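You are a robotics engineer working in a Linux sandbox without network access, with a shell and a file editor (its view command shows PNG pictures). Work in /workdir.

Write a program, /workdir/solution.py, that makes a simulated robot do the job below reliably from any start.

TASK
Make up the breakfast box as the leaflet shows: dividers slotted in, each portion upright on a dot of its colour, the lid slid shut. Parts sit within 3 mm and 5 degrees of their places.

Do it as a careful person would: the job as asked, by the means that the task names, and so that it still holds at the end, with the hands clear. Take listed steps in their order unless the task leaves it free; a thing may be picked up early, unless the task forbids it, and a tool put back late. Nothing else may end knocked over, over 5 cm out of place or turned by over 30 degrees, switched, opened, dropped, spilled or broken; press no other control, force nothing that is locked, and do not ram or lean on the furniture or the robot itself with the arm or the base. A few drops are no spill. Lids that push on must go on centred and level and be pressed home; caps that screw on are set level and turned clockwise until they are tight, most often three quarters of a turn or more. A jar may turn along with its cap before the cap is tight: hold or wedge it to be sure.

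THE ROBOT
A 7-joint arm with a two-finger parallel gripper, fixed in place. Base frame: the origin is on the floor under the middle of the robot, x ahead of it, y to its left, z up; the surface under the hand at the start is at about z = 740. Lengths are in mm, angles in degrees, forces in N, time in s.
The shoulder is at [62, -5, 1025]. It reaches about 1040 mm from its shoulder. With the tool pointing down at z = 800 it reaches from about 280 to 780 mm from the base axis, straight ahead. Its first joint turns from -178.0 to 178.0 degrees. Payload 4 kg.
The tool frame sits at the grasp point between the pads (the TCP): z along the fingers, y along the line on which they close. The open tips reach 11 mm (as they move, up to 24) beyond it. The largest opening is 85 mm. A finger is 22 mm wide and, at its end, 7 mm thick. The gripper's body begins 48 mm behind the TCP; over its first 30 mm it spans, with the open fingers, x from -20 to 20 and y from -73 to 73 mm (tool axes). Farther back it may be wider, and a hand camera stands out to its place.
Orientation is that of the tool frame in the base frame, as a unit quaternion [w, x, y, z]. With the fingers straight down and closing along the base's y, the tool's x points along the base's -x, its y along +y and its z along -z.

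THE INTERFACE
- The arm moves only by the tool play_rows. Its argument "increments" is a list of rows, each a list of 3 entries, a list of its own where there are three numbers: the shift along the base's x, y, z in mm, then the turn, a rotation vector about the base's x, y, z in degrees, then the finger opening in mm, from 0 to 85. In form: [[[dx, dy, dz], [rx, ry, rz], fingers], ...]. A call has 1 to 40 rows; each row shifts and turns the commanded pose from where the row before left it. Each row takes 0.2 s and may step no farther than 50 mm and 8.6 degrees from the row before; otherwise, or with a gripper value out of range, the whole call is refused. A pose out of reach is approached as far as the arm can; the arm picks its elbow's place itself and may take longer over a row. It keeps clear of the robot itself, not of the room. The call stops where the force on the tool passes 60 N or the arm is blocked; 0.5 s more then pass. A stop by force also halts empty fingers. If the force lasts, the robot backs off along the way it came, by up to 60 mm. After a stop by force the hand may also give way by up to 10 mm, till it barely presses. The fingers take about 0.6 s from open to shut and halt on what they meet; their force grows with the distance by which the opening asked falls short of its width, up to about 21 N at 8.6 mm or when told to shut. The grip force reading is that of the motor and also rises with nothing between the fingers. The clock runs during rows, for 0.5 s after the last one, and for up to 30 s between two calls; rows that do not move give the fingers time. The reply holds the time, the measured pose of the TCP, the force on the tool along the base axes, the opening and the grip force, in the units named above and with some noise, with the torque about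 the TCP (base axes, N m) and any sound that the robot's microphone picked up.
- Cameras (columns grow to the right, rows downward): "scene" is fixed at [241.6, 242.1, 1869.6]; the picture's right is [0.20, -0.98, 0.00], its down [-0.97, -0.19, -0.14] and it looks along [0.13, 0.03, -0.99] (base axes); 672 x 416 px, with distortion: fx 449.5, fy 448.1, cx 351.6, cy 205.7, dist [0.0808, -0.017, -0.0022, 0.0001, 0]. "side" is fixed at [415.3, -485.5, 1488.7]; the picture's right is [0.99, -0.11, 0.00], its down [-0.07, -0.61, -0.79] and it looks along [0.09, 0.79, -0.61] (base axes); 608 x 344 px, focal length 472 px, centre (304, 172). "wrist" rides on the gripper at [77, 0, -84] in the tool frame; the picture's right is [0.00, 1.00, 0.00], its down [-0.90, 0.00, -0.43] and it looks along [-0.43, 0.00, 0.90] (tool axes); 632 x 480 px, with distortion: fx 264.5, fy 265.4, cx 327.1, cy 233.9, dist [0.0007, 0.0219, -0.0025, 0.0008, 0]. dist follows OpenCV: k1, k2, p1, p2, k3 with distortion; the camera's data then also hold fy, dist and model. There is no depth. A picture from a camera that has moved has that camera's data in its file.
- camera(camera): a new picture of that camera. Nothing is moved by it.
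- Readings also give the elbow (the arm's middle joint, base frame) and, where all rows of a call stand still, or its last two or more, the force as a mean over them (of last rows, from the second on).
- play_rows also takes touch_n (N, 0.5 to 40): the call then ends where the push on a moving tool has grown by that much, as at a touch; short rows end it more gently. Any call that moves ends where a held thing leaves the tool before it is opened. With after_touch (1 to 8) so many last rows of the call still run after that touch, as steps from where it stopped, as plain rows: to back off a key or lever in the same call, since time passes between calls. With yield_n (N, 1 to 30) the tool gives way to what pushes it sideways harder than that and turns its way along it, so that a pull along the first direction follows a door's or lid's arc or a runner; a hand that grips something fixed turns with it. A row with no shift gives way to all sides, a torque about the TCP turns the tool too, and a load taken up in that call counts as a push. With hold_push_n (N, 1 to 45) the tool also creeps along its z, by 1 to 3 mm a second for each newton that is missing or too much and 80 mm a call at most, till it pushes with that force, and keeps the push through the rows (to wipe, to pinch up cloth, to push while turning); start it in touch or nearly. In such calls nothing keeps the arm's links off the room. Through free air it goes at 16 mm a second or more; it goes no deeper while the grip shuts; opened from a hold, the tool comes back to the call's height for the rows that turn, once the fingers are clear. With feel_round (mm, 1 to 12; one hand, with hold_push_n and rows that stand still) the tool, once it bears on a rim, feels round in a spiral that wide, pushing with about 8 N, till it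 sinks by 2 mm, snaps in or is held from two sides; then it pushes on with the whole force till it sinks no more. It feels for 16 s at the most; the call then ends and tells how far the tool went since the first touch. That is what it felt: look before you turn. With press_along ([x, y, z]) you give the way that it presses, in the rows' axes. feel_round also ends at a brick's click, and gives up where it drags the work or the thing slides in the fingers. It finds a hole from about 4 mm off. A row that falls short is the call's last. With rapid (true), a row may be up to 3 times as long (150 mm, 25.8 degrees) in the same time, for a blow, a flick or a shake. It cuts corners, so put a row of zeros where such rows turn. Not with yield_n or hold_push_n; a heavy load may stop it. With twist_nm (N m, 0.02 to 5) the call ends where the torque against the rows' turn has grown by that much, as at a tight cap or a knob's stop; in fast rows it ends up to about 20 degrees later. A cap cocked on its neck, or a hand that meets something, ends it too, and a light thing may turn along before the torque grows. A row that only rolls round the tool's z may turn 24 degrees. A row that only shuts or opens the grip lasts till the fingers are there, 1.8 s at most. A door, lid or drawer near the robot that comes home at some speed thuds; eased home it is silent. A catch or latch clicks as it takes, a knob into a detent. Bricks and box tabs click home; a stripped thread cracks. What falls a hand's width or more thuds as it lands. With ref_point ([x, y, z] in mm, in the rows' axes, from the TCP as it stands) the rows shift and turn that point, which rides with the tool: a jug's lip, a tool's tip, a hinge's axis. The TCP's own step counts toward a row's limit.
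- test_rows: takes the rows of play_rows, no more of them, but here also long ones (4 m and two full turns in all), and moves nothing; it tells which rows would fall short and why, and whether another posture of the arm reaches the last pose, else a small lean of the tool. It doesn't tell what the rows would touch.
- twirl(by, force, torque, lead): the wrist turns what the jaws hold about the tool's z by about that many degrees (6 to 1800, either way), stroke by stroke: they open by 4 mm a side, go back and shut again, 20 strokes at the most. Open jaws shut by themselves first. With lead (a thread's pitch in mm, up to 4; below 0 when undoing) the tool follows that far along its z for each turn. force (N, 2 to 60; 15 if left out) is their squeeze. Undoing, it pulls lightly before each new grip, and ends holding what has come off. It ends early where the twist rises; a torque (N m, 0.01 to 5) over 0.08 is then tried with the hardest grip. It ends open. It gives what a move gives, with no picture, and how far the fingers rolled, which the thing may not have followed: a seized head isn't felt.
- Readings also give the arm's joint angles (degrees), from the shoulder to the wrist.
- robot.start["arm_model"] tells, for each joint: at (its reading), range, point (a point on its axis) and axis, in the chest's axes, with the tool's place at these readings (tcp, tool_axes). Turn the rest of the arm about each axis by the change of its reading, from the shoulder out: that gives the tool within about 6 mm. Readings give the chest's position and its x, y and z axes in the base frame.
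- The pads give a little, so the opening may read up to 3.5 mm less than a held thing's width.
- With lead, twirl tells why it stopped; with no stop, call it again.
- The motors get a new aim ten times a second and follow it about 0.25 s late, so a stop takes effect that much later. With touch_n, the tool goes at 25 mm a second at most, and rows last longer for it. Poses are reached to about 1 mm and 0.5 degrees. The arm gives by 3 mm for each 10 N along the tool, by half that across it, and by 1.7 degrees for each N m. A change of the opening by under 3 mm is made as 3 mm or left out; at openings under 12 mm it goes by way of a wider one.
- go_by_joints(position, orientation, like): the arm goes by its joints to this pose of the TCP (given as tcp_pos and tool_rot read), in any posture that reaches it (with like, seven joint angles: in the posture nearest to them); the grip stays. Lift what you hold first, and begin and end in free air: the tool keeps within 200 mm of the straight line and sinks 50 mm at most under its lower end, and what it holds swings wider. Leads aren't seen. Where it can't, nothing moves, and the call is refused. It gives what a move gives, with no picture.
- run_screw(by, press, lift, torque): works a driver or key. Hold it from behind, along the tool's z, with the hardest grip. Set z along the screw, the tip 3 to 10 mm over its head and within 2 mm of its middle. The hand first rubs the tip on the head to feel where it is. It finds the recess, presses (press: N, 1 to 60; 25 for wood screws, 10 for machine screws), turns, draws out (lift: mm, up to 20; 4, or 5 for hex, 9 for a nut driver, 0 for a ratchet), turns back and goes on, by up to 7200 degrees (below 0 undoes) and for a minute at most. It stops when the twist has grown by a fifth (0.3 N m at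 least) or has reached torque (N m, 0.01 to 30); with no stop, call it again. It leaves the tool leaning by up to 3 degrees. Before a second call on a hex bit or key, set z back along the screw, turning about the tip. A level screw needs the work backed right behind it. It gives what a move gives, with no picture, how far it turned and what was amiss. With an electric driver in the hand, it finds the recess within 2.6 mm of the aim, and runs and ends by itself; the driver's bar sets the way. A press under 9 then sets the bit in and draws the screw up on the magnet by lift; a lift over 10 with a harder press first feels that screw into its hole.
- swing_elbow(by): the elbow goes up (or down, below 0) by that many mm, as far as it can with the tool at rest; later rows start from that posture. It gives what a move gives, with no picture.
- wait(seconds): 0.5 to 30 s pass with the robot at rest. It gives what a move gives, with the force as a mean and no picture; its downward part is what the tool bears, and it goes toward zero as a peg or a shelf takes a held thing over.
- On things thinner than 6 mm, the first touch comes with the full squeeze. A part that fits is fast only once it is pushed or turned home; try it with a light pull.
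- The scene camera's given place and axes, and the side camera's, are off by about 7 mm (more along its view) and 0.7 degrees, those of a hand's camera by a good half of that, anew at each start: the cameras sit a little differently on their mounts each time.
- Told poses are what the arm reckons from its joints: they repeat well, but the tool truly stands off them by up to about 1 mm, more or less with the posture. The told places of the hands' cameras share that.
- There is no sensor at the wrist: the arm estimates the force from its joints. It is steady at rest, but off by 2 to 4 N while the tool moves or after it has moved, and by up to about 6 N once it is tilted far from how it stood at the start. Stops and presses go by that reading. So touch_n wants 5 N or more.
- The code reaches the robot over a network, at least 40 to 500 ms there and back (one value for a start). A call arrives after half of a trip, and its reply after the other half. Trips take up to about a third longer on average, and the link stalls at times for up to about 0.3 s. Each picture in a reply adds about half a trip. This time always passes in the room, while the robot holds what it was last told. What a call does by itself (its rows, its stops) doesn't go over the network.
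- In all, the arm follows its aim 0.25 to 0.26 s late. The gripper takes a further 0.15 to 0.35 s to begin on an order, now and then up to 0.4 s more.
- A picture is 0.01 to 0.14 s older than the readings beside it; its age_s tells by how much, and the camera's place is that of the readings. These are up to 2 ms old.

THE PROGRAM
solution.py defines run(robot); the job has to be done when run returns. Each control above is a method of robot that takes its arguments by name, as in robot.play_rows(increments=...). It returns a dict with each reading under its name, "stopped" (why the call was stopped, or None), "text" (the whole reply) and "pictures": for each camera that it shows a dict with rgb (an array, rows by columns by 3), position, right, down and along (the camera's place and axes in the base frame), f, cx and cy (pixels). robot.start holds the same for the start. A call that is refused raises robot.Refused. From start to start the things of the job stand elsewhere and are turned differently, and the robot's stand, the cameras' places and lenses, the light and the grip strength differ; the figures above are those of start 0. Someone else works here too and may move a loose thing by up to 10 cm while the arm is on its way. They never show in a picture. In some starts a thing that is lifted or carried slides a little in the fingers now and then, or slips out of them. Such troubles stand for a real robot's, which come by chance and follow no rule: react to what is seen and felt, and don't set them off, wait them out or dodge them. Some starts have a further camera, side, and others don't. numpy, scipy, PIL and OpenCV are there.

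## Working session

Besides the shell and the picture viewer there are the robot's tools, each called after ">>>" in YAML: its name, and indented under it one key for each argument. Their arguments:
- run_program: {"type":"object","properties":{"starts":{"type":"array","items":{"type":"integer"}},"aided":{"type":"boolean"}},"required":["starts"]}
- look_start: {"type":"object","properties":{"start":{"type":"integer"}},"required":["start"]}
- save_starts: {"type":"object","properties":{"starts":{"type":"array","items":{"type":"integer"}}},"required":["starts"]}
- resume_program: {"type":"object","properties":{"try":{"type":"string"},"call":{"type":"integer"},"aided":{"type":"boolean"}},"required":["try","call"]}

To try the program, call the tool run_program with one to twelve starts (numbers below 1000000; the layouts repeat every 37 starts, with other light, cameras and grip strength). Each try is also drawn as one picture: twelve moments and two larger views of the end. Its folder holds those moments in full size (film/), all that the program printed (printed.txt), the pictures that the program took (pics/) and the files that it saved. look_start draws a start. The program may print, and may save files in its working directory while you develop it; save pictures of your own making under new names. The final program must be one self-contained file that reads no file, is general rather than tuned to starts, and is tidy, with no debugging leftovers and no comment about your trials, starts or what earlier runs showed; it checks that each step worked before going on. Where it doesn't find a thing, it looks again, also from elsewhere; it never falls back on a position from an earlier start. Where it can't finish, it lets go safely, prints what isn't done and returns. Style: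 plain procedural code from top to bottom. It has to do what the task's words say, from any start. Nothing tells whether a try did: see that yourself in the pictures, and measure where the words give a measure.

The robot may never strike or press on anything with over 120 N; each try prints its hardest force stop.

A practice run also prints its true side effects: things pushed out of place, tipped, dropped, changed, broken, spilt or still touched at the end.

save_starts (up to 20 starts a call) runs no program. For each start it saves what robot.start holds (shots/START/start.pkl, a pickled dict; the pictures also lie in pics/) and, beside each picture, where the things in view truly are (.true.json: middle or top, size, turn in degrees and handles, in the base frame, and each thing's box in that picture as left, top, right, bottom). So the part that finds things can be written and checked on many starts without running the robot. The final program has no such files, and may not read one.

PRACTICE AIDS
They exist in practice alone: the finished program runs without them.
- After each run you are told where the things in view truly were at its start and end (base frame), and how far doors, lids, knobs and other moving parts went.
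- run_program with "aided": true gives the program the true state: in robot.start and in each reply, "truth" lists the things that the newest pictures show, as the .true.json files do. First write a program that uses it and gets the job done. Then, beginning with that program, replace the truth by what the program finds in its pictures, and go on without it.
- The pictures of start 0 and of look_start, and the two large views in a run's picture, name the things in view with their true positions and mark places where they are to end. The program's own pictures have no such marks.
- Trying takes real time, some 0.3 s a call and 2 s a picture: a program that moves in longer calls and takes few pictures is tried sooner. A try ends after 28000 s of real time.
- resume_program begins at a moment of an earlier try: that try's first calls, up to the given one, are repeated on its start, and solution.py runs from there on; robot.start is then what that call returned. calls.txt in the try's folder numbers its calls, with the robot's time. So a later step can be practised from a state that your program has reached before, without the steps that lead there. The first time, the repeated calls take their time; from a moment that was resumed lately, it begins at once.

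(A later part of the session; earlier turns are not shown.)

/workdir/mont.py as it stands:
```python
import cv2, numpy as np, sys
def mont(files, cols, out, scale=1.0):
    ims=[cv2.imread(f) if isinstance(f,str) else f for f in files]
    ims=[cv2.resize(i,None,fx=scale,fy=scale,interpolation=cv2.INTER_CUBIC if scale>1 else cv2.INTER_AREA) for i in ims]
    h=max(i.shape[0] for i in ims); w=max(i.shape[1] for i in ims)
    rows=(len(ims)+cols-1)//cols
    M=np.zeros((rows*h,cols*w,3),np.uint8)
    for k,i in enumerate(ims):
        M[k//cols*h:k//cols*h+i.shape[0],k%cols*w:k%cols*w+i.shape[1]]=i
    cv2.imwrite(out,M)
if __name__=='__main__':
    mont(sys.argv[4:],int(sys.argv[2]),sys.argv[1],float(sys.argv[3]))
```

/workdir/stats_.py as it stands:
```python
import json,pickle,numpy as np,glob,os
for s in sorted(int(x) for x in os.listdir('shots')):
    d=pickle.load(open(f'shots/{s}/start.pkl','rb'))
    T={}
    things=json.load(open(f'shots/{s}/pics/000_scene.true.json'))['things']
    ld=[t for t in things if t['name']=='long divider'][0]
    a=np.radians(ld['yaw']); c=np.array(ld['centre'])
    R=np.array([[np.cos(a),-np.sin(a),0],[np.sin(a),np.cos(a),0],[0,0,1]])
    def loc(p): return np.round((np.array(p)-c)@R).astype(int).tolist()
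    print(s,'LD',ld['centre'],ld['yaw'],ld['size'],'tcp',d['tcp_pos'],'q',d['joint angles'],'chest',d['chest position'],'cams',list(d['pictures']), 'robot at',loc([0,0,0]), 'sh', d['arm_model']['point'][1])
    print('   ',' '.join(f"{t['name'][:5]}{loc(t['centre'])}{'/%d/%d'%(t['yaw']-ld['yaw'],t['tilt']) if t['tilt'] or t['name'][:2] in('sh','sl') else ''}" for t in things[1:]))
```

>>> look_start:
  start: 17

```text
time: 0.0
tcp_pos: [456.0, -295.4, 1043.2]
tool_rot: [0.0, -0.001, 1.0, 0.0]
force: [0.0, 0.0, 0.0]
wrist_torque: [0.0, 0.0, 0.0]
gripper_width: 85.1
grasp_force: 0.0
joint angles: [-22.1, 26.6, 24.5, 74.1, -10.8, 81.6, -134.1]
elbow: [234.1, -77.1, 1400.0]
chest position: [-0.1, -0.1, 1024.8]
chest axes: [[1.0, 0.0, 0.0], [0.0, 1.0, 0.0], [0.0, 0.0, 1.0]]
pictures: runs/003_start17/pics/000_scene.png, runs/003_start17/pics/000_wrist.png, runs/003_start17/pics/000_side.png
```

```bash
cd /workdir; python3 stats_.py | tail -34 | cut -c1-420 | sed 's/short[^ ]* [^ ]* [^ ]* //g; s/chest.*cams/cams/'; python3 mont.py v/a.png 2 1.5 runs/003_start17/pics/000_{scene,wrist,side}.png shots/17/pics/000_wrist.png
```

```text
20 LD [434.0, -40.0, 770.0] -90.0 [315.0, 4.0, 34.0] tcp [480.2, -111.8, 1069.6] q [10.3, 18.7, 36.2, 82.5, -11.0, 82.4, -154.1] cams ['scene', 'wrist', 'side'] robot at [-40, -434, -770] sh [61.0, -5.3, 0.0]
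    straw[412, -101, 2] marma[502, -84, -7] plum [302, -140, 2] nut s[250, 56, 2] biscu[404, 164, 2] green[364, 87, 1] groun[431, 93, 1] cream[340, -65, -1] cream[236, 120, -1] sugar[259, -78, -1] slidi[0, -94, -10]/0/0
21 LD [300.0, 455.0, 770.0] -45.0 [315.0, 4.0, 34.0] tcp [422.4, 180.3, 1029.0] q [-1.8, 18.4, -37.9, 91.9, 11.6, 73.7, 142.0] cams ['scene', 'wrist', 'side'] robot at [110, -534, -770] sh [59.8, -5.4, 0.0]
    straw[394, 42, 2] marma[421, 110, 2] plum [375, -135, 2] nut s[239, 126, 2] biscu[470, 30, -3]/115/17 green[378, -32, 1] groun[291, -81, 1] cream[292, 74, -1] cream[507, 156, -10] sugar[491, -118, -10] slidi[-1, -94, -10]/0/0
22 LD [300.0, 455.0, 770.0] -45.0 [315.0, 4.0, 34.0] tcp [393.3, 274.2, 1059.4] q [28.6, 17.8, -14.9, 83.3, 4.6, 79.5, 136.3] cams ['scene', 'wrist', 'side'] robot at [110, -534, -770] sh [62.6, -4.7, 0.0]
    straw[298, -115, 2] marma[381, 159, 2] plum [392, -119, 2] nut s[497, 11, -7] biscu[238, 56, 2] green[366, 23, 1] groun[365, -48, 1] cream[490, 93, -10] cream[288, -11, -1] sugar[235, -25, -1] slidi[-1, -94, -10]/0/0
23 LD [406.0, 420.0, 770.0] -45.0 [315.0, 4.0, 34.0] tcp [152.0, 412.6, 1053.4] q [77.9, 15.9, 0.8, 86.3, -0.2, 77.8, 103.0] cams ['scene', 'wrist', 'side'] robot at [10, -584, -770] sh [65.3, -1.1, 0.0]
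    straw[311, -58, 2] marma[373, 106, 2] plum [244, -93, 2] nut s[474, -23, -7] biscu[495, 52, -12]/-93/90 green[494, -77, -11]/-83/90 groun[246, 123, 1] cream[382, -93, -1] cream[277, 54, -1] sugar[346, 24, -1] slidi[-30, -102, -10]/183/0
24 LD [335.0, 349.0, 770.0] -45.0 [315.0, 4.0, 34.0] tcp [542.8, -34.1, 1003.7] q [22.9, 29.5, 43.9, 82.2, -20.6, 76.3, -157.9] cams ['scene', 'wrist', 'side'] robot at [10, -484, -770] sh [62.1, -5.0, 0.0]
    straw[403, 98, 2] marma[377, 25, 2] plum [295, 91, 2] nut s[297, -119, 2] biscu[260, 160, 2] green[469, 71, -4]/-80/18 groun[425, -84, 1] cream[490, 141, -10] cream[233, 74, -1] sugar[235, -25, -1] slidi[0, -93, -10]/0/0
25 LD [335.0, 491.0, 770.0] -45.0 [315.0, 4.0, 34.0] tcp [450.9, 92.6, 1092.7] q [-31.4, 24.5, -68.3, 82.4, 22.7, 88.2, 144.3] cams ['scene', 'wrist', 'side'] robot at [110, -584, -770] sh [57.2, -4.6, 0.0]
    straw[368, 137, 2] marma[502, -14, -7] plum [448, 107, 2] nut s[247, -116, 2] biscu[337, 52, 2] green[240, -13, 1] groun[412, -61, 1] cream[344, -134, -1] cream[235, 53, -1] sugar[393, -3, -1] slidi[1, -94, -10]/0/0
26 LD [371.0, 385.0, 770.0] -45.0 [315.0, 4.0, 34.0] tcp [381.6, 298.0, 1014.0] q [36.8, 19.8, -8.2, 88.6, 2.9, 71.8, 134.6] cams ['scene', 'wrist', 'side'] robot at [10, -535, -770] sh [63.2, -4.3, 0.0]
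    straw[237, -22, 2] marma[388, 161, 2] plum [510, 172, -7] nut s[235, -103, 2] biscu[249, 139, 2] green[486, 40, -8] groun[499, -37, -12]/-91/90 cream[327, -144, -1] cream[394, -103, -1] sugar[324, 71, -1] slidi[0, -95, -10]/0/0
27 LD [335.0, 420.0, 770.0] -45.0 [315.0, 4.0, 34.0] tcp [181.6, 329.0, 1109.4] q [69.7, 5.1, 0.1, 89.5, 0.1, 85.4, 110.7] cams ['scene', 'wrist', 'side'] robot at [60, -534, -770] sh [65.0, -1.9, 0.0]
    straw[495, -42, -11]/-93/90 marma[500, 29, -7] plum [368, -115, 2] nut s[235, -103, 2] biscu[272, 167, 2] green[306, -87, 1] groun[407, 62, 1] cream[385, -54, -1] cream[349, 95, -1] sugar[236, -1, -1] slidi[1, -94, -10]/0/0
28 LD [300.0, 455.0, 770.0] -45.0 [315.0, 4.0, 34.0] tcp [514.9, 145.9, 1017.7] q [-9.9, 31.5, -46.8, 79.4, 22.9, 78.8, 143.0] cams ['scene', 'wrist', 'side'] robot at [110, -534, -770] sh [59.1, -5.3, 0.0]
    straw[426, -120, 2] marma[337, 49, 2] plum [334, -112, 2] nut s[255, -97, 2] biscu[490, -90, -7] green[490, 46, -11]/91/90 groun[351, 173, 1] cream[235, 167, -1] cream[375, 106, -1] sugar[279, 24, -1] slidi[-1, -94, -10]/0/0
29 LD [335.0, 420.0, 770.0] -45.0 [315.0, 4.0, 34.0] tcp [433.2, 154.6, 1050.4] q [-19.2, 23.6, -60.7, 88.7, 20.7, 79.9, 137.0] cams ['scene', 'wrist', 'side'] robot at [60, -534, -770] sh [58.2, -5.1, 0.0]
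    straw[391, 29, 2] marma[251, 67, 2] plum [272, 144, 2] nut s[258, -95, 2] biscu[323, -8, 2] green[366, -86, 1] groun[354, 120, 1] cream[479, 49, -10] cream[438, -87, -1] sugar[383, -29, -1] slidi[1, -94, -10]/0/0
30 LD [265.0, 420.0, 770.0] -45.0 [315.0, 4.0, 34.0] tcp [479.0, 257.5, 1038.9] q [19.1, 27.3, -20.4, 74.0, 9.3, 80.3, 140.9] cams ['scene', 'wrist', 'side'] robot at [110, -484, -770] sh [61.8, -5.1, 0.0]
    straw[253, -115, 2] marma[363, 127, 2] plum [491, 146, -7] nut s[421, -33, 2] biscu[298, 166, 2] green[493, 40, -12]/-92/90 groun[350, 47, 1] cream[313, -139, -1] cream[251, 70, -1] sugar[238, -47, -1] slidi[-1, -94, -10]/0/0
31 LD [371.0, 314.0, 770.0] -45.0 [315.0, 4.0, 34.0] tcp [366.5, 277.8, 1015.3] q [35.0, 16.6, -9.2, 93.0, 2.7, 70.6, 135.2] cams ['scene', 'wrist', 'side'] robot at [-40, -484, -770] sh [63.1, -4.4, 0.0]
    straw[440, 40, 2] marma[499, 175, -11]/92/90 plum [293, 11, 2] nut s[357, -101, 2] biscu[470, -19, -3]/-88/16 green[494, 98, -12]/-91/90 groun[417, -110, 1] cream[369, -1, -1] cream[242, 75, -1] sugar[235, -25, -1] slidi[0, -95, -10]/0/0
32 LD [335.0, 420.0, 770.0] -45.0 [315.0, 4.0, 34.0] tcp [183.8, 328.4, 1106.7] q [69.1, 5.2, -0.1, 89.9, 0.0, 84.9, 110.8] cams ['scene', 'wrist', 'side'] robot at [60, -534, -770] sh [65.0, -1.9, 0.0]
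    straw[515, 104, -7] marma[231, -26, 2] plum [434, -116, 2] nut s[326, -29, 2] biscu[383, 156, 2] green[354, -143, 1] groun[470, -25, -4]/-29/18 cream[231, 100, -1] cream[284, -109, -1] sugar[306, 70, -1] slidi[1, -94, -10]/0/0
33 LD [300.0, 385.0, 770.0] -45.0 [315.0, 4.0, 34.0] tcp [293.6, 303.5, 1014.8] q [51.9, 12.2, -0.5, 98.7, 0.1, 69.1, 127.6] cams ['scene', 'wrist', 'side'] robot at [60, -484, -770] sh [64.2, -3.3, 0.0]
    straw[339, -82, 2] marma[405, 32, 2] plum [491, 3, -7] nut s[491, -72, -11]/91/90 biscu[315, 37, 2] green[499, 168, -11]/81/90 groun[313, 151, 1] cream[231, 57, -1] cream[276, -98, -1] sugar[361, -144, -1] slidi[0, -95, -10]/0/0
34 LD [406.0, 420.0, 770.0] -45.0 [315.0, 4.0, 34.0] tcp [201.2, 413.4, 1026.1] q [69.8, 18.7, -1.5, 87.4, 0.5, 73.8, 108.5] cams ['scene', 'wrist', 'side'] robot at [10, -584, -770] sh [65.0, -1.9, 0.0]
    straw[327, 122, 2] marma[303, -68, 2] plum [231, 47, 2] nut s[354, 27, 2] biscu[395, -117, 2] green[495, -92, -12]/98/90 groun[506, -8, -8] cream[234, 128, -1] cream[467, 109, -6]/-40/19 sugar[422, -35, -1] slidi[0, -95, -10]/0/0
35 LD [441.0, 385.0, 770.0] -45.0 [315.0, 4.0, 34.0] tcp [453.9, 71.0, 1056.2] q [-33.7, 24.3, -64.6, 88.4, 22.0, 81.4, 147.7] cams ['scene', 'wrist', 'side'] robot at [-40, -584, -770] sh [57.0, -4.5, 0.0]
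    straw[356, -40, 2] marma[491, 81, -11]/88/90 plum [357, 46, 2] nut s[233, -8, 2] biscu[235, 131, 2] green[374, -101, 1] groun[413, 171, 1] cream[306, -114, -1] cream[231, 68, -1] sugar[503, -90, -10] slidi[1, -94, -10]/0/0
36 LD [406.0, 420.0, 770.0] -45.0 [315.0, 4.0, 34.0] tcp [425.8, 174.7, 1064.9] q [0.4, 16.2, -33.4, 86.9, 8.9, 79.6, 145.6] cams ['scene', 'wrist', 'side'] robot at [10, -584, -770] sh [60.0, -5.4, 0.0]
    straw[494, -49, -7] marma[395, -11, 2] plum [285, 70, 2] nut s[492, 61, -11]/-87/90 biscu[257, 145, 2] green[372, 69, 1] groun[313, 131, 1] cream[292, -32, -1] cream[388, -87, -1] sugar[235, -25, -1] slidi[0, -95, -10]/0/0
```

View /workdir/v/a.png

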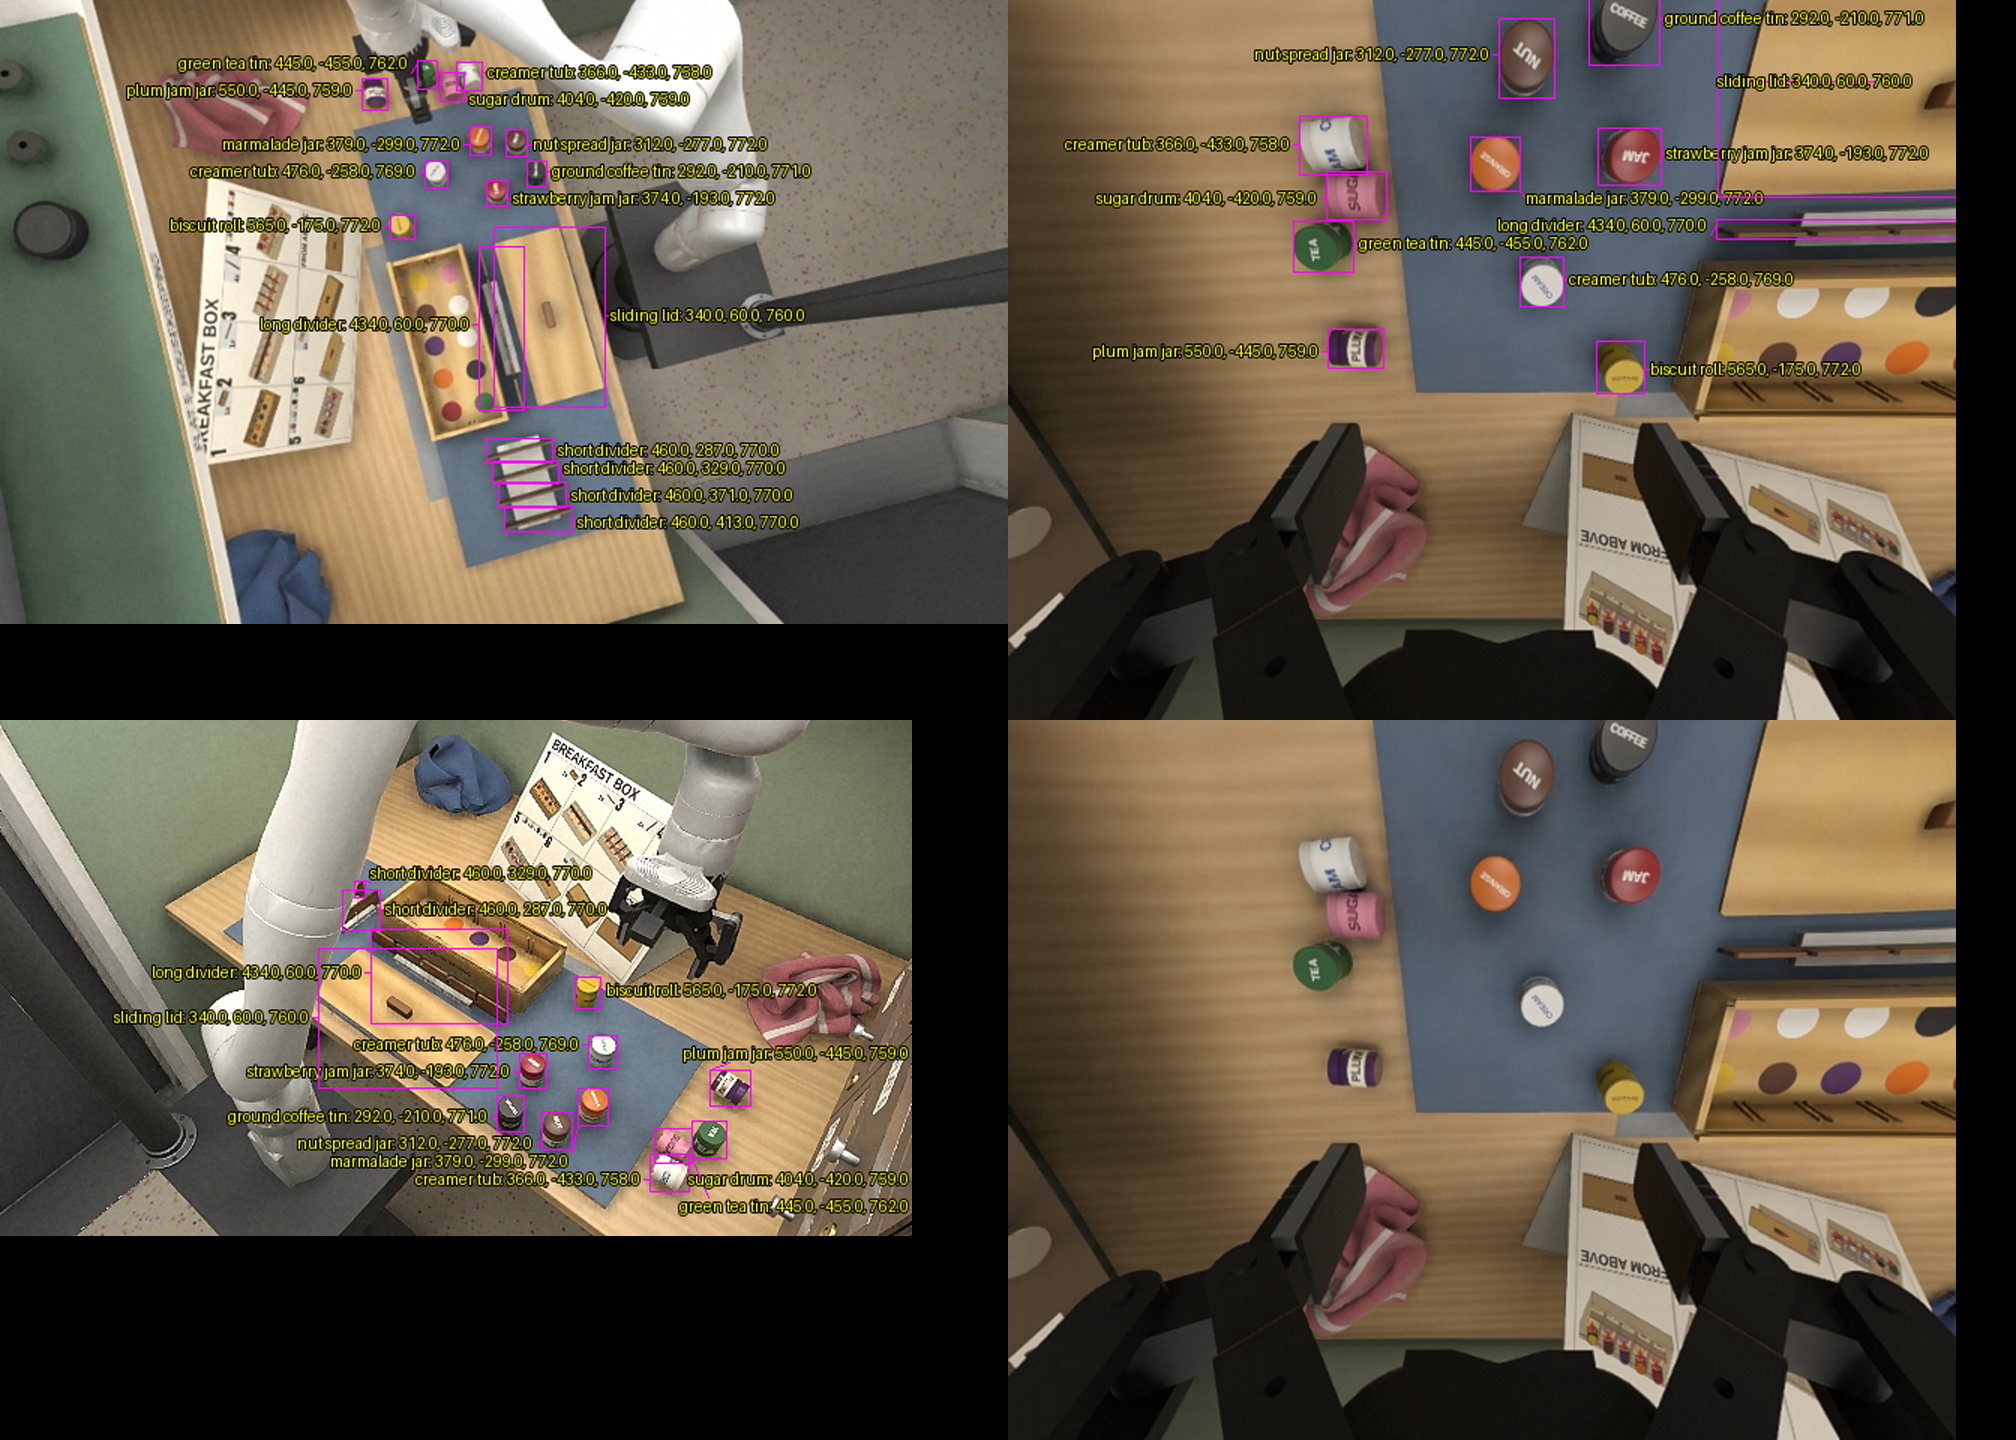

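```bash
cd /workdir; mkdir -p dev; cat > dev/base.py <<'E'
import numpy as np, cv2, pickle, math
from scipy.spatial.transform import Rotation as Rot

def quat_R(q):
    return Rot.from_quat([q[1], q[2], q[3], q[0]]).as_matrix()
def Rz(a): return Rot.from_euler('z', a, degrees=True).as_matrix()
def Ry(a): return Rot.from_euler('y', a, degrees=True).as_matrix()
def Rx(a): return Rot.from_euler('x', a, degrees=True).as_matrix()
DOWN = np.diag([-1.0, 1.0, -1.0])
class S: pass
def init(robot):
    S.robot = robot; S.r = robot.start
    S.p = np.array(S.r['tcp_pos']); S.R = quat_R(S.r['tool_rot']); S.g = 85.0; S.log=[]
def rows_to(p0, R0, p, R, g, step=45, turn=8):
    rv = Rot.from_matrix(R @ R0.T).as_rotvec(degrees=True)
    n = max(1, math.ceil(np.linalg.norm(p - p0) / step), math.ceil(np.linalg.norm(rv) / turn))
    return [[((p - p0) / n).tolist(), (rv / n).tolist(), float(g)]] * n
def play(rows, **kw):
    for i in range(0, len(rows), 40):
        S.r = S.robot.play_rows(increments=rows[i:i+40], **kw)
        if S.r['stopped']: print('STOP', S.r['stopped']); break
    return S.r
def go(p, R=None, g=None, step=45, turn=8, **kw):
    p = np.array(p, float); R = S.R if R is None else R; g = S.g if g is None else g
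    r = play(rows_to(S.p, S.R, p, R, g, step, turn), **kw)
    S.p, S.R, S.g = p, R, g
    e = np.array(r['tcp_pos']) - p
    er = Rot.from_matrix(quat_R(r['tool_rot']) @ R.T).as_rotvec(degrees=True)
    print('go', np.round(p, 1), 'err', np.round(e, 2), np.round(er, 2), 'F', r['force'], 'w', r['gripper_width'], 'q', r['joint angles'], 't', r['time'])
    return r
def snap(cam='wrist', tag=''):
    r = S.robot.camera(camera=cam)
    S.log.append((tag, r))
    return r
def dump():
    pickle.dump(S.log, open('log.pkl', 'wb'))
E
cat > dev/e1.py <<'E'
def run(robot):
    init(robot)
    tr = robot.start['truth']
    tr = tr['things'] if isinstance(tr, dict) else tr
    ld = [t for t in tr if t['name'] == 'long divider'][0]
    A = Rz(ld['yaw']); O = np.array(ld['centre']); O[2] = 0
    W = lambda x, y, z: O + A @ np.array([x, y, z])
    def T(yaw=0, tilt=0): return A @ Rz(90 + yaw) @ DOWN @ Ry(tilt)
    r = go(W(0, 100, 1030), T()); print(r['text']); print(r.keys(), r['pictures'].keys())
    r = snap(); print(r['text']); print(r.keys())
    go(W(0, 150, 1000), T(0, -15)); snap()
    go(W(-90, 200, 950), T(0, -15)); snap()
    go(W(90, 200, 950), T(0, -15)); snap()
    go(W(0, 150, 900), T()); snap()
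    go(W(-100, 150, 850), T()); snap()
    go(W(100, 150, 850), T()); snap()
    go(W(100, 110, 860), T(-90)); snap()
    go(W(140, 110, 850), T(-90)); snap()
    go(W(-100, 110, 860), T(90)); snap()
    go(W(-140, 110, 850), T(90)); snap()
    go(W(-230, 30, 830), T(90)); snap()
    go(W(-290, 30, 860), T(0)); snap()
    go(W(0, 10, 860), T(0)); snap()
    go(W(0, -40, 830), T(0,-20)); snap()
    go(W(100, -40, 830), T(0,-20)); snap()
    go(W(350, 50, 950), T(0)); snap()
    snap('scene')
    dump()
E
cat dev/base.py dev/e1.py > solution.py
```

```text
(no output)
```

>>> run_program:
  starts: [0]
  aided: true

```text
start 0: the program ran to its end; ended at 41 s after 35 calls; force stops 0; side effects: none; picture: runs/004_start0/film.png
truly, at the start (base frame, mm): long divider middle [371.0, 385.0, 770.0], turned -45.0 degrees; short divider middle [139.0, 653.0, 770.0], turned 45.0 degrees; short divider middle [169.0, 623.0, 770.0], turned 45.0 degrees; short divider middle [199.0, 593.0, 770.0], turned 45.0 degrees; short divider middle [229.0, 564.0, 770.0], turned 45.0 degrees; strawberry jam jar middle [757.0, 62.0, 759.0], turned -130.0 degrees; marmalade jar middle [769.0, 214.0, 772.0], turned 84.0 degrees; plum jam jar middle [473.0, 84.0, 772.0], turned -92.0 degrees; nut spread jar middle [516.0, 136.0, 772.0], turned -19.0 degrees; biscuit roll middle [523.0, 45.0, 772.0], turned -140.0 degrees; green tea tin middle [833.0, 160.0, 762.0], turned 0.0 degrees; ground coffee tin middle [695.0, 179.0, 771.0], turned -130.0 degrees; creamer tub middle [581.0, 107.0, 769.0], turned -167.0 degrees; creamer tub middle [614.0, 273.0, 769.0], turned 114.0 degrees; sugar drum middle [552.0, 201.0, 769.0], turned 122.0 degrees; sliding lid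 middle [304.0, 318.0, 760.0], turned -45.0 degrees
truly, at the end (base frame, mm): long divider middle [371.0, 385.0, 770.0], turned -45.0 degrees; short divider middle [139.0, 653.0, 770.0], turned 45.0 degrees; short divider middle [169.0, 623.0, 770.0], turned 45.0 degrees; short divider middle [199.0, 593.0, 770.0], turned 45.0 degrees; short divider middle [229.0, 564.0, 770.0], turned 45.0 degrees; strawberry jam jar middle [757.0, 62.0, 759.0], turned -130.0 degrees; marmalade jar middle [769.0, 214.0, 772.0], turned 84.0 degrees; plum jam jar middle [473.0, 84.0, 772.0], turned -92.0 degrees; nut spread jar middle [516.0, 136.0, 772.0], turned -19.0 degrees; biscuit roll middle [523.0, 45.0, 772.0], turned -140.0 degrees; green tea tin middle [833.0, 160.0, 762.0], turned 0.0 degrees; ground coffee tin middle [695.0, 179.0, 771.0], turned -130.0 degrees; creamer tub middle [581.0, 107.0, 769.0], turned -167.0 degrees; creamer tub middle [614.0, 273.0, 769.0], turned 114.0 degrees; sugar drum middle [552.0, 201.0, 769.0], turned 122.0 degrees; sliding lid middle [304.0, 318.0, 760.0], turned -45.0 degrees
eys(['stopped', 'text', 'taken', 'truth', 'pictures'])
go [ 477.1  491.1 1000. ] err [ 0.33  0.83 -0.2 ] [ 0.01 -0.06  0.21] F [0.8, -2.1, 0.1] w 85.1 q [69.7, 40.9, 40.9, 64.5, -28.9, 68.3, -167.2] t 5.9
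go [448.8 590.1 950. ] err [0.02 1.24 0.6 ] [-0.1  -0.11  0.19] F [-1.6, -0.7, 0.2] w 85.1 q [74.6, 53.5, 45.8, 50.9, -36.3, 71.7, -175.4] t 7.3
go [576.1 462.8 950. ] err [ 0.24  1.42 -0.1 ] [-0.04  0.04  0.21] F [0.4, 0.3, 0.1] w 85.1 q [58.5, 50.5, 42.6, 56.2, -37.5, 69.2, -157.4] t 9.9
go [477.1 491.1 900. ] err [-0.27  1.23 -0.8 ] [-0.26  0.02  0.03] F [-0.2, -1.1, 0.1] w 85.1 q [64.3, 56.9, 41.7, 49.6, -34.0, 83.1, -168.5] t 11.6
go [406.4 561.8 850. ] err [ 1.54 -0.18 -0.6 ] [-0.11 -0.04  0.03] F [0.7, -1.7, -0.7] w 85.1 q [73.3, 62.8, 46.0, 48.5, -40.2, 80.9, -175.3] t 13.9
go [547.8 420.4 850. ] err [ 0.02  1.44 -0.2 ] [-0.11 -0.04  0.03] F [0.8, -1.1, -1.1] w 85.1 q [57.3, 60.2, 44.6, 54.4, -38.4, 77.8, -156.5] t 16.5
go [519.5 392.1 860. ] err [17.61 17.43 -7.5 ] [-1.100e-01  5.000e-02  5.533e+01] F [-1.0, -0.4, 0.1] w 85.1 q [67.0, 81.8, 104.3, 60.1, -89.8, 106.5, -175.5] t 19.6
go [547.8 363.8 850. ] err [16.72 17.61 -6.8 ] [5.000e-02 1.100e-01 5.544e+01] F [-1.5, -0.2, -0.1] w 85.1 q [63.5, 79.1, 96.6, 59.5, -83.8, 101.3, -172.4] t 20.7
go [378.1 533.5 860. ] err [16.83 18.11 -8.1 ] [-2.700e-01 -2.000e-02  5.567e+01] F [0.6, -0.8, -0.8] w 85.1 q [83.3, 76.6, 92.1, 54.5, -79.9, 99.3, -17.1] t 26.1
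go [349.8 561.8 850. ] err [15.81 18.02 -7.9 ] [-0.16 -0.06 55.67] F [0.1, -1.2, -1.4] w 85.1 q [85.4, 77.2, 90.6, 51.7, -80.1, 98.4, -22.2] t 27.3
go [229.6 568.8 830. ] err [16.32 18.15 -7.9 ] [-0.2  -0.17 55.67] F [-0.2, -0.1, -0.7] w 85.1 q [101.6, 78.8, 92.7, 66.1, -80.7, 96.8, -23.9] t 28.9
go [187.2 611.3 860. ] err [17.45 18.03 -7.9 ] [-2.70e-01  2.00e-02  5.58e+01] F [0.6, -0.9, -0.6] w 85.1 q [101.5, 77.8, 94.9, 54.1, -82.6, 101.2, -125.3] t 32.1
go [378.1 392.1 860. ] err [16.23 18.73 -7.7 ] [-0.06 -0.16 55.87] F [0.6, -1.7, -0.3] w 85.1 q [88.7, 75.9, 98.0, 86.8, -76.2, 98.4, -79.0] t 35.1
go [342.7 356.7 830. ] err [16.58 18.68 -8.  ] [-13.47 -13.77  52.46] F [1.0, -1.0, -1.1] w 85.1 q [101.7, 78.6, 100.5, 120.8, -93.3, 84.6, -58.2] t 36.5
go [413.4 286.  830. ] err [17.07 18.39 -7.6 ] [-13.36 -13.47  52.61] F [-0.1, -0.9, -0.6] w 85.1 q [86.4, 76.6, 98.8, 120.7, -93.9, 87.4, -43.3] t 38.0
go [653.8 172.9 950. ] err [16.46 18.23 -7.9 ] [ 0.22  0.09 55.55] F [0.4, -1.3, -1.9] w 85.1 q [39.5, 68.1, 90.5, 47.2, -74.0, 105.3, -69.6] t 40.3
```

```bash
cd /workdir; ls runs/004_start0 runs/004_start0/pics | head -70; head -40 runs/004_start0/printed.txt | cut -c1-400; head -8 runs/004_start0/calls.txt | cut -c1-300; P=runs/004_start0/pics; python3 mont.py v/a.png 2 1.55 $(ls $P/*wrist.png | sed -n 2,5p)
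```

```text
runs/004_start0:
calls.txt
film
film.png
log.pkl
pics
printed.txt
solution.py

runs/004_start0/pics:
000_scene.json
000_scene.png
000_side.json
000_side.png
000_wrist.json
000_wrist.png
002_wrist.json
002_wrist.png
005_wrist.json
005_wrist.png
007_wrist.json
007_wrist.png
009_wrist.json
009_wrist.png
012_wrist.json
012_wrist.png
014_wrist.json
014_wrist.png
016_wrist.json
016_wrist.png
019_wrist.json
019_wrist.png
021_wrist.json
021_wrist.png
024_wrist.json
024_wrist.png
026_wrist.json
026_wrist.png
028_wrist.json
028_wrist.png
031_wrist.json
031_wrist.png
033_wrist.json
033_wrist.png
035_wrist.json
035_wrist.png
038_wrist.json
038_wrist.png
040_wrist.json
040_wrist.png
041_scene.json
041_scene.png
go [ 441.7  455.7 1030. ] err [ 1.29 -0.31  0.7 ] [-0.3   0.12  0.03] F [0.5, -0.3, -1.1] w 85.1 q [60.3, 43.1, 27.2, 47.9, -18.1, 92.6, -175.3] t 3.9
time: 3.9
tcp_pos: [443.0, 455.4, 1030.7]
tool_rot: [-0.002, -0.383, 0.924, -0.002]
force: [0.5, -0.3, -1.1]
wrist_torque: [0.07, 0.07, 0.02]
gripper_width: 85.1
grasp_force: 0.0
joint angles: [60.3, 43.1, 27.2, 47.9, -18.1, 92.6, -175.3]
elbow: [209.0, 248.1, 1330.0]
joints allow a turn about the tool's z of: [0.0, -360.0]
chest position: [-0.0, 0.0, 1025.0]
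chest axes: [[1.0, 0.0, 0.0], [0.0, 1.0, 0.0], [0.0, 0.0, 1.0]]
dict_keys(['stopped', 'text', 'time', 'tcp_pos', 'tool_rot', 'force', 'wrist_torque', 'gripper_width', 'grasp_force', 'joint angles', 'elbow', "joints allow a turn about the tool's z of", 'chest position', 'chest axes', 'truth', 'pictures']) dict_keys([])
taken
dict_keys(['stopped', 'text', 'taken', 'truth', 'pictures'])
go [ 477.1  491.1 1000. ] err [ 0.33  0.83 -0.2 ] [ 0.01 -0.06  0.21] F [0.8, -2.1, 0.1] w 85.1 q [69.7, 40.9, 40.9, 64.5, -28.9, 68.3, -167.2] t 5.9
go [448.8 590.1 950. ] err [0.02 1.24 0.6 ] [-0.1  -0.11  0.19] F [-1.6, -0.7, 0.2] w 85.1 q [74.6, 53.5, 45.8, 50.9, -36.3, 71.7, -175.4] t 7.3
go [576.1 462.8 950. ] err [ 0.24  1.42 -0.1 ] [-0.04  0.04  0.21] F [0.4, 0.3, 0.1] w 85.1 q [58.5, 50.5, 42.6, 56.2, -37.5, 69.2, -157.4] t 9.9
go [477.1 491.1 900. ] err [-0.27  1.23 -0.8 ] [-0.26  0.02  0.03] F [-0.2, -1.1, 0.1] w 85.1 q [64.3, 56.9, 41.7, 49.6, -34.0, 83.1, -168.5] t 11.6
go [406.4 561.8 850. ] err [ 1.54 -0.18 -0.6 ] [-0.11 -0.04  0.03] F [0.7, -1.7, -0.7] w 85.1 q [73.3, 62.8, 46.0, 48.5, -40.2, 80.9, -175.3] t 13.9
go [547.8 420.4 850. ] err [ 0.02  1.44 -0.2 ] [-0.11 -0.04  0.03] F [0.8, -1.1, -1.1] w 85.1 q [57.3, 60.2, 44.6, 54.4, -38.4, 77.8, -156.5] t 16.5
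go [519.5 392.1 860. ] err [17.61 17.43 -7.5 ] [-1.100e-01  5.000e-02  5.533e+01] F [-1.0, -0.4, 0.1] w 85.1 q [67.0, 81.8, 104.3, 60.1, -89.8, 106.5, -175.5] t 19.6
go [547.8 363.8 850. ] err [16.72 17.61 -6.8 ] [5.000e-02 1.100e-01 5.544e+01] F [-1.5, -0.2, -0.1] w 85.1 q [63.5, 79.1, 96.6, 59.5, -83.8, 101.3, -172.4] t 20.7
go [378.1 533.5 860. ] err [16.83 18.11 -8.1 ] [-2.700e-01 -2.000e-02  5.567e+01] F [0.6, -0.8, -0.8] w 85.1 q [83.3, 76.6, 92.1, 54.5, -79.9, 99.3, -17.1] t 26.1
go [349.8 561.8 850. ] err [15.81 18.02 -7.9 ] [-0.16 -0.06 55.67] F [0.1, -1.2, -1.4] w 85.1 q [85.4, 77.2, 90.6, 51.7, -80.1, 98.4, -22.2] t 27.3
go [229.6 568.8 830. ] err [16.32 18.15 -7.9 ] [-0.2  -0.17 55.67] F [-0.2, -0.1, -0.7] w 85.1 q [101.6, 78.8, 92.7, 66.1, -80.7, 96.8, -23.9] t 28.9
go [187.2 611.3 860. ] err [17.45 18.03 -7.9 ] [-2.70e-01  2.00e-02  5.58e+01] F [0.6, -0.9, -0.6] w 85.1 q [101.5, 77.8, 94.9, 54.1, -82.6, 101.2, -125.3] t 32.1
go [378.1 392.1 860. ] err [16.23 18.73 -7.7 ] [-0.06 -0.16 55.87] F [0.6, -1.7, -0.3] w 85.1 q [88.7, 75.9, 98.0, 86.8, -76.2, 98.4, -79.0] t 35.1
go [342.7 356.7 830. ] err [16.58 18.68 -8.  ] [-13.47 -13.77  52.46] F [1.0, -1.0, -1.1] w 85.1 q [101.7, 78.6, 100.5, 120.8, -93.3, 84.6, -58.2] t 36.5
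go [413.4 286.  830. ] err [17.07 18.39 -7.6 ] [-13.36 -13.47  52.61] F [-0.1, -0.9, -0.6] w 85.1 q [86.4, 76.6, 98.8, 120.7, -93.9, 87.4, -43.3] t 38.0
go [653.8 172.9 950. ] err [16.46 18.23 -7.9 ] [ 0.22  0.09 55.55] F [0.4, -1.3, -1.9] w 85.1 q [39.5, 68.1, 90.5, 47.2, -74.0, 105.3, -69.6] t 40.3
1 3.9 s play_rows
2 4.1 s camera
3 5.9 s play_rows
4 6.1 s camera
5 7.3 s play_rows
6 7.5 s camera
7 9.9 s play_rows
8 10.0 s camera
```

View /workdir/v/a.png

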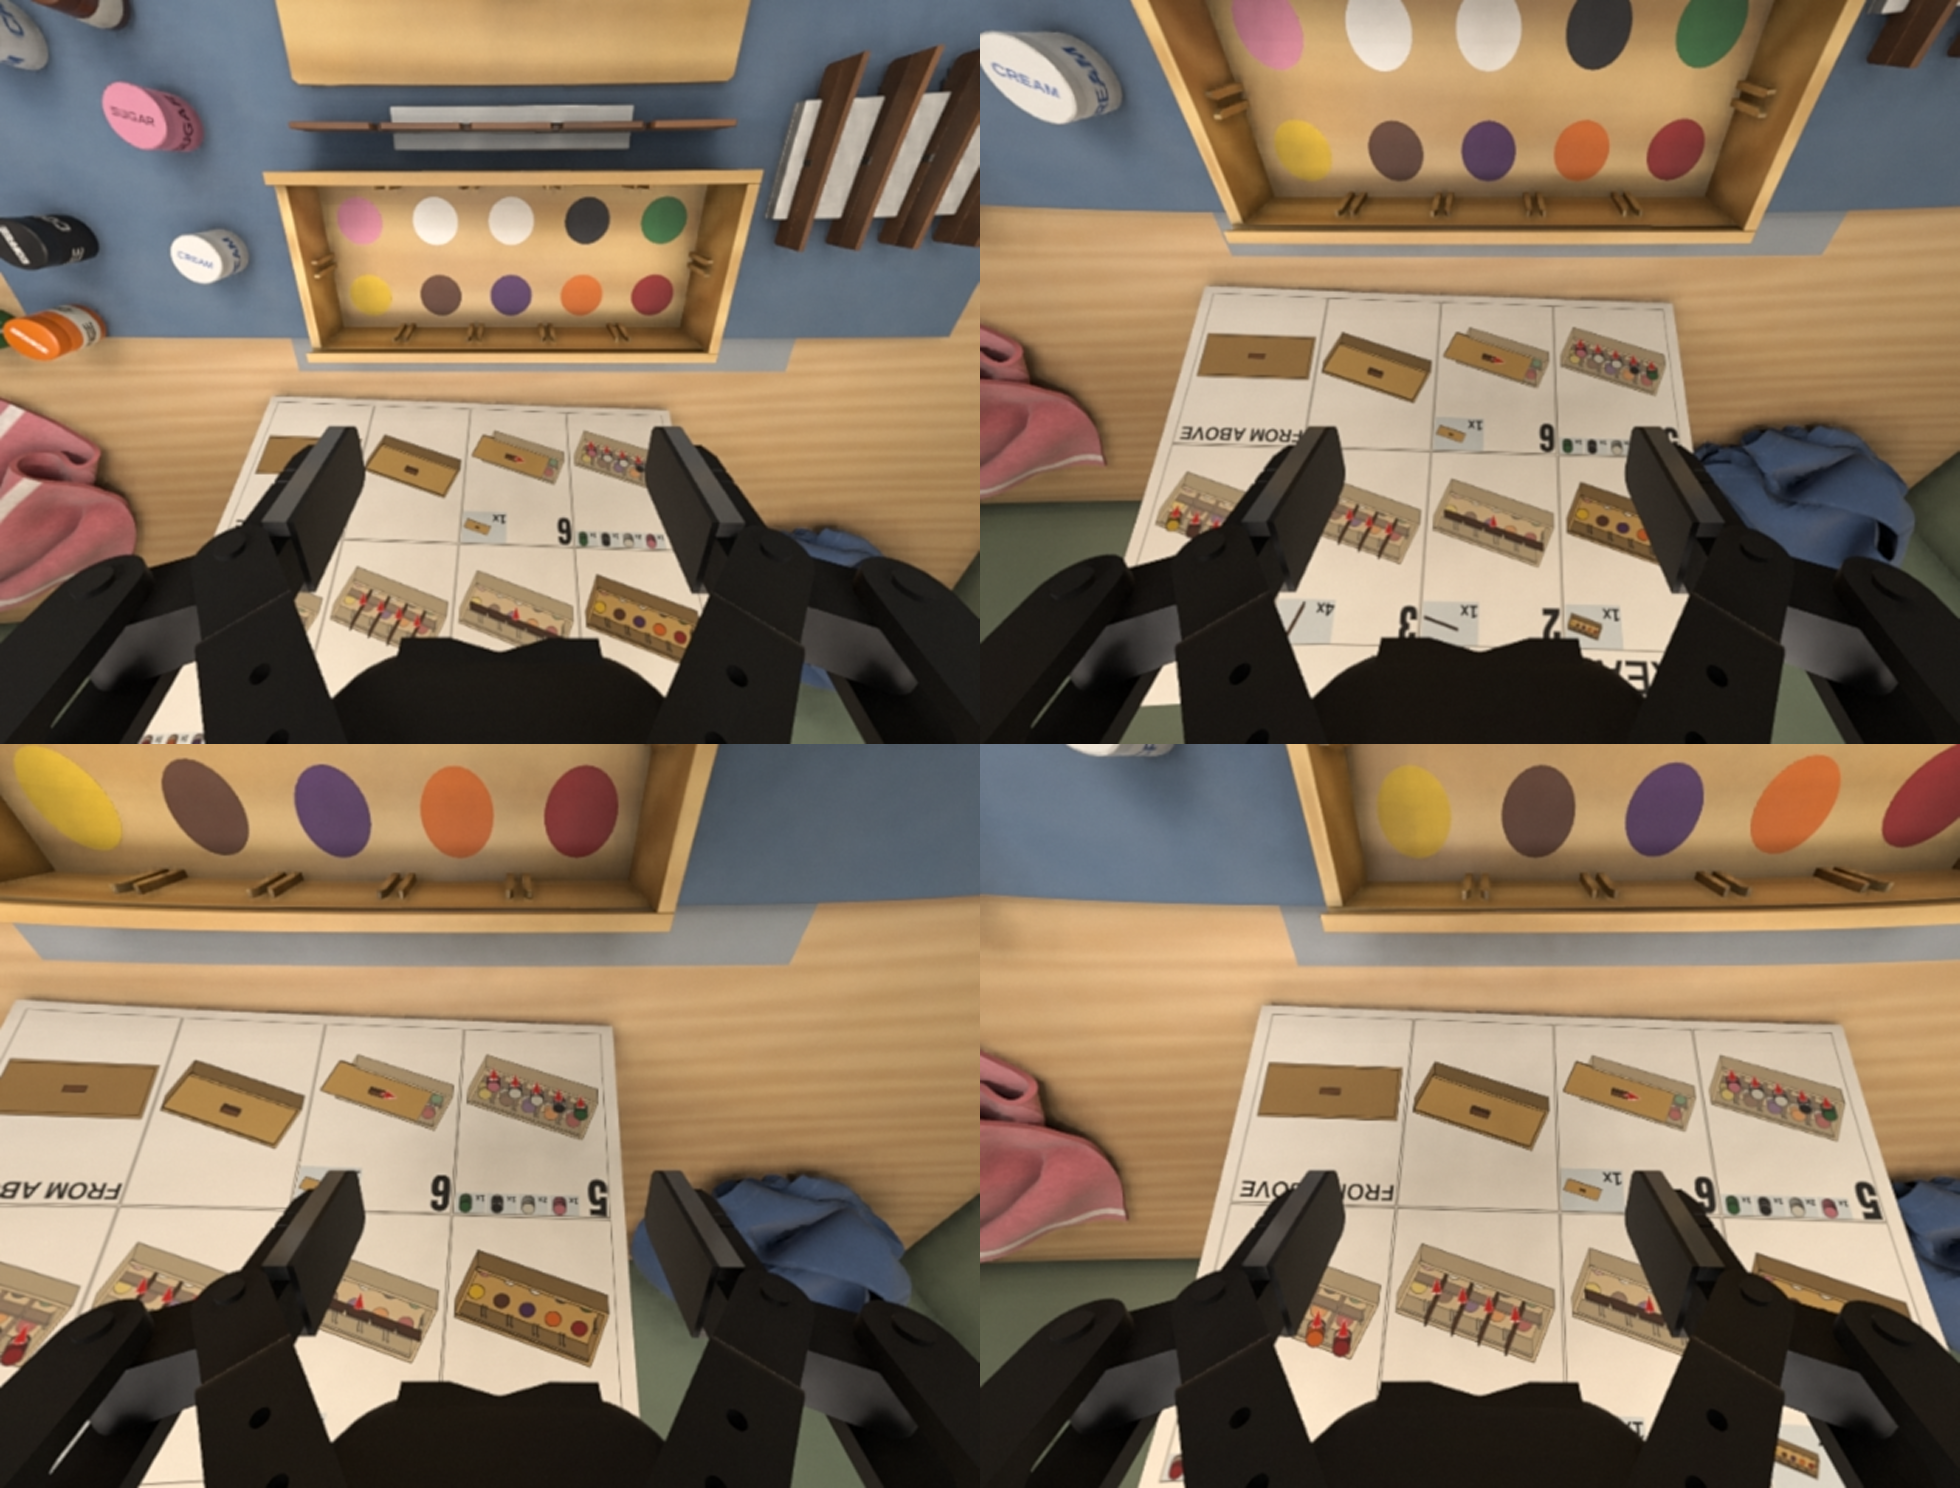

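```bash
cd /workdir; P=runs/004_start0/pics; python3 mont.py v/a.png 2 1.55 $P/{014,016,021,026}_wrist.png;  python3 mont.py v/b.png 2 1.55 $P/{028,031,033,038}_wrist.png
```

```text
(no output)
```

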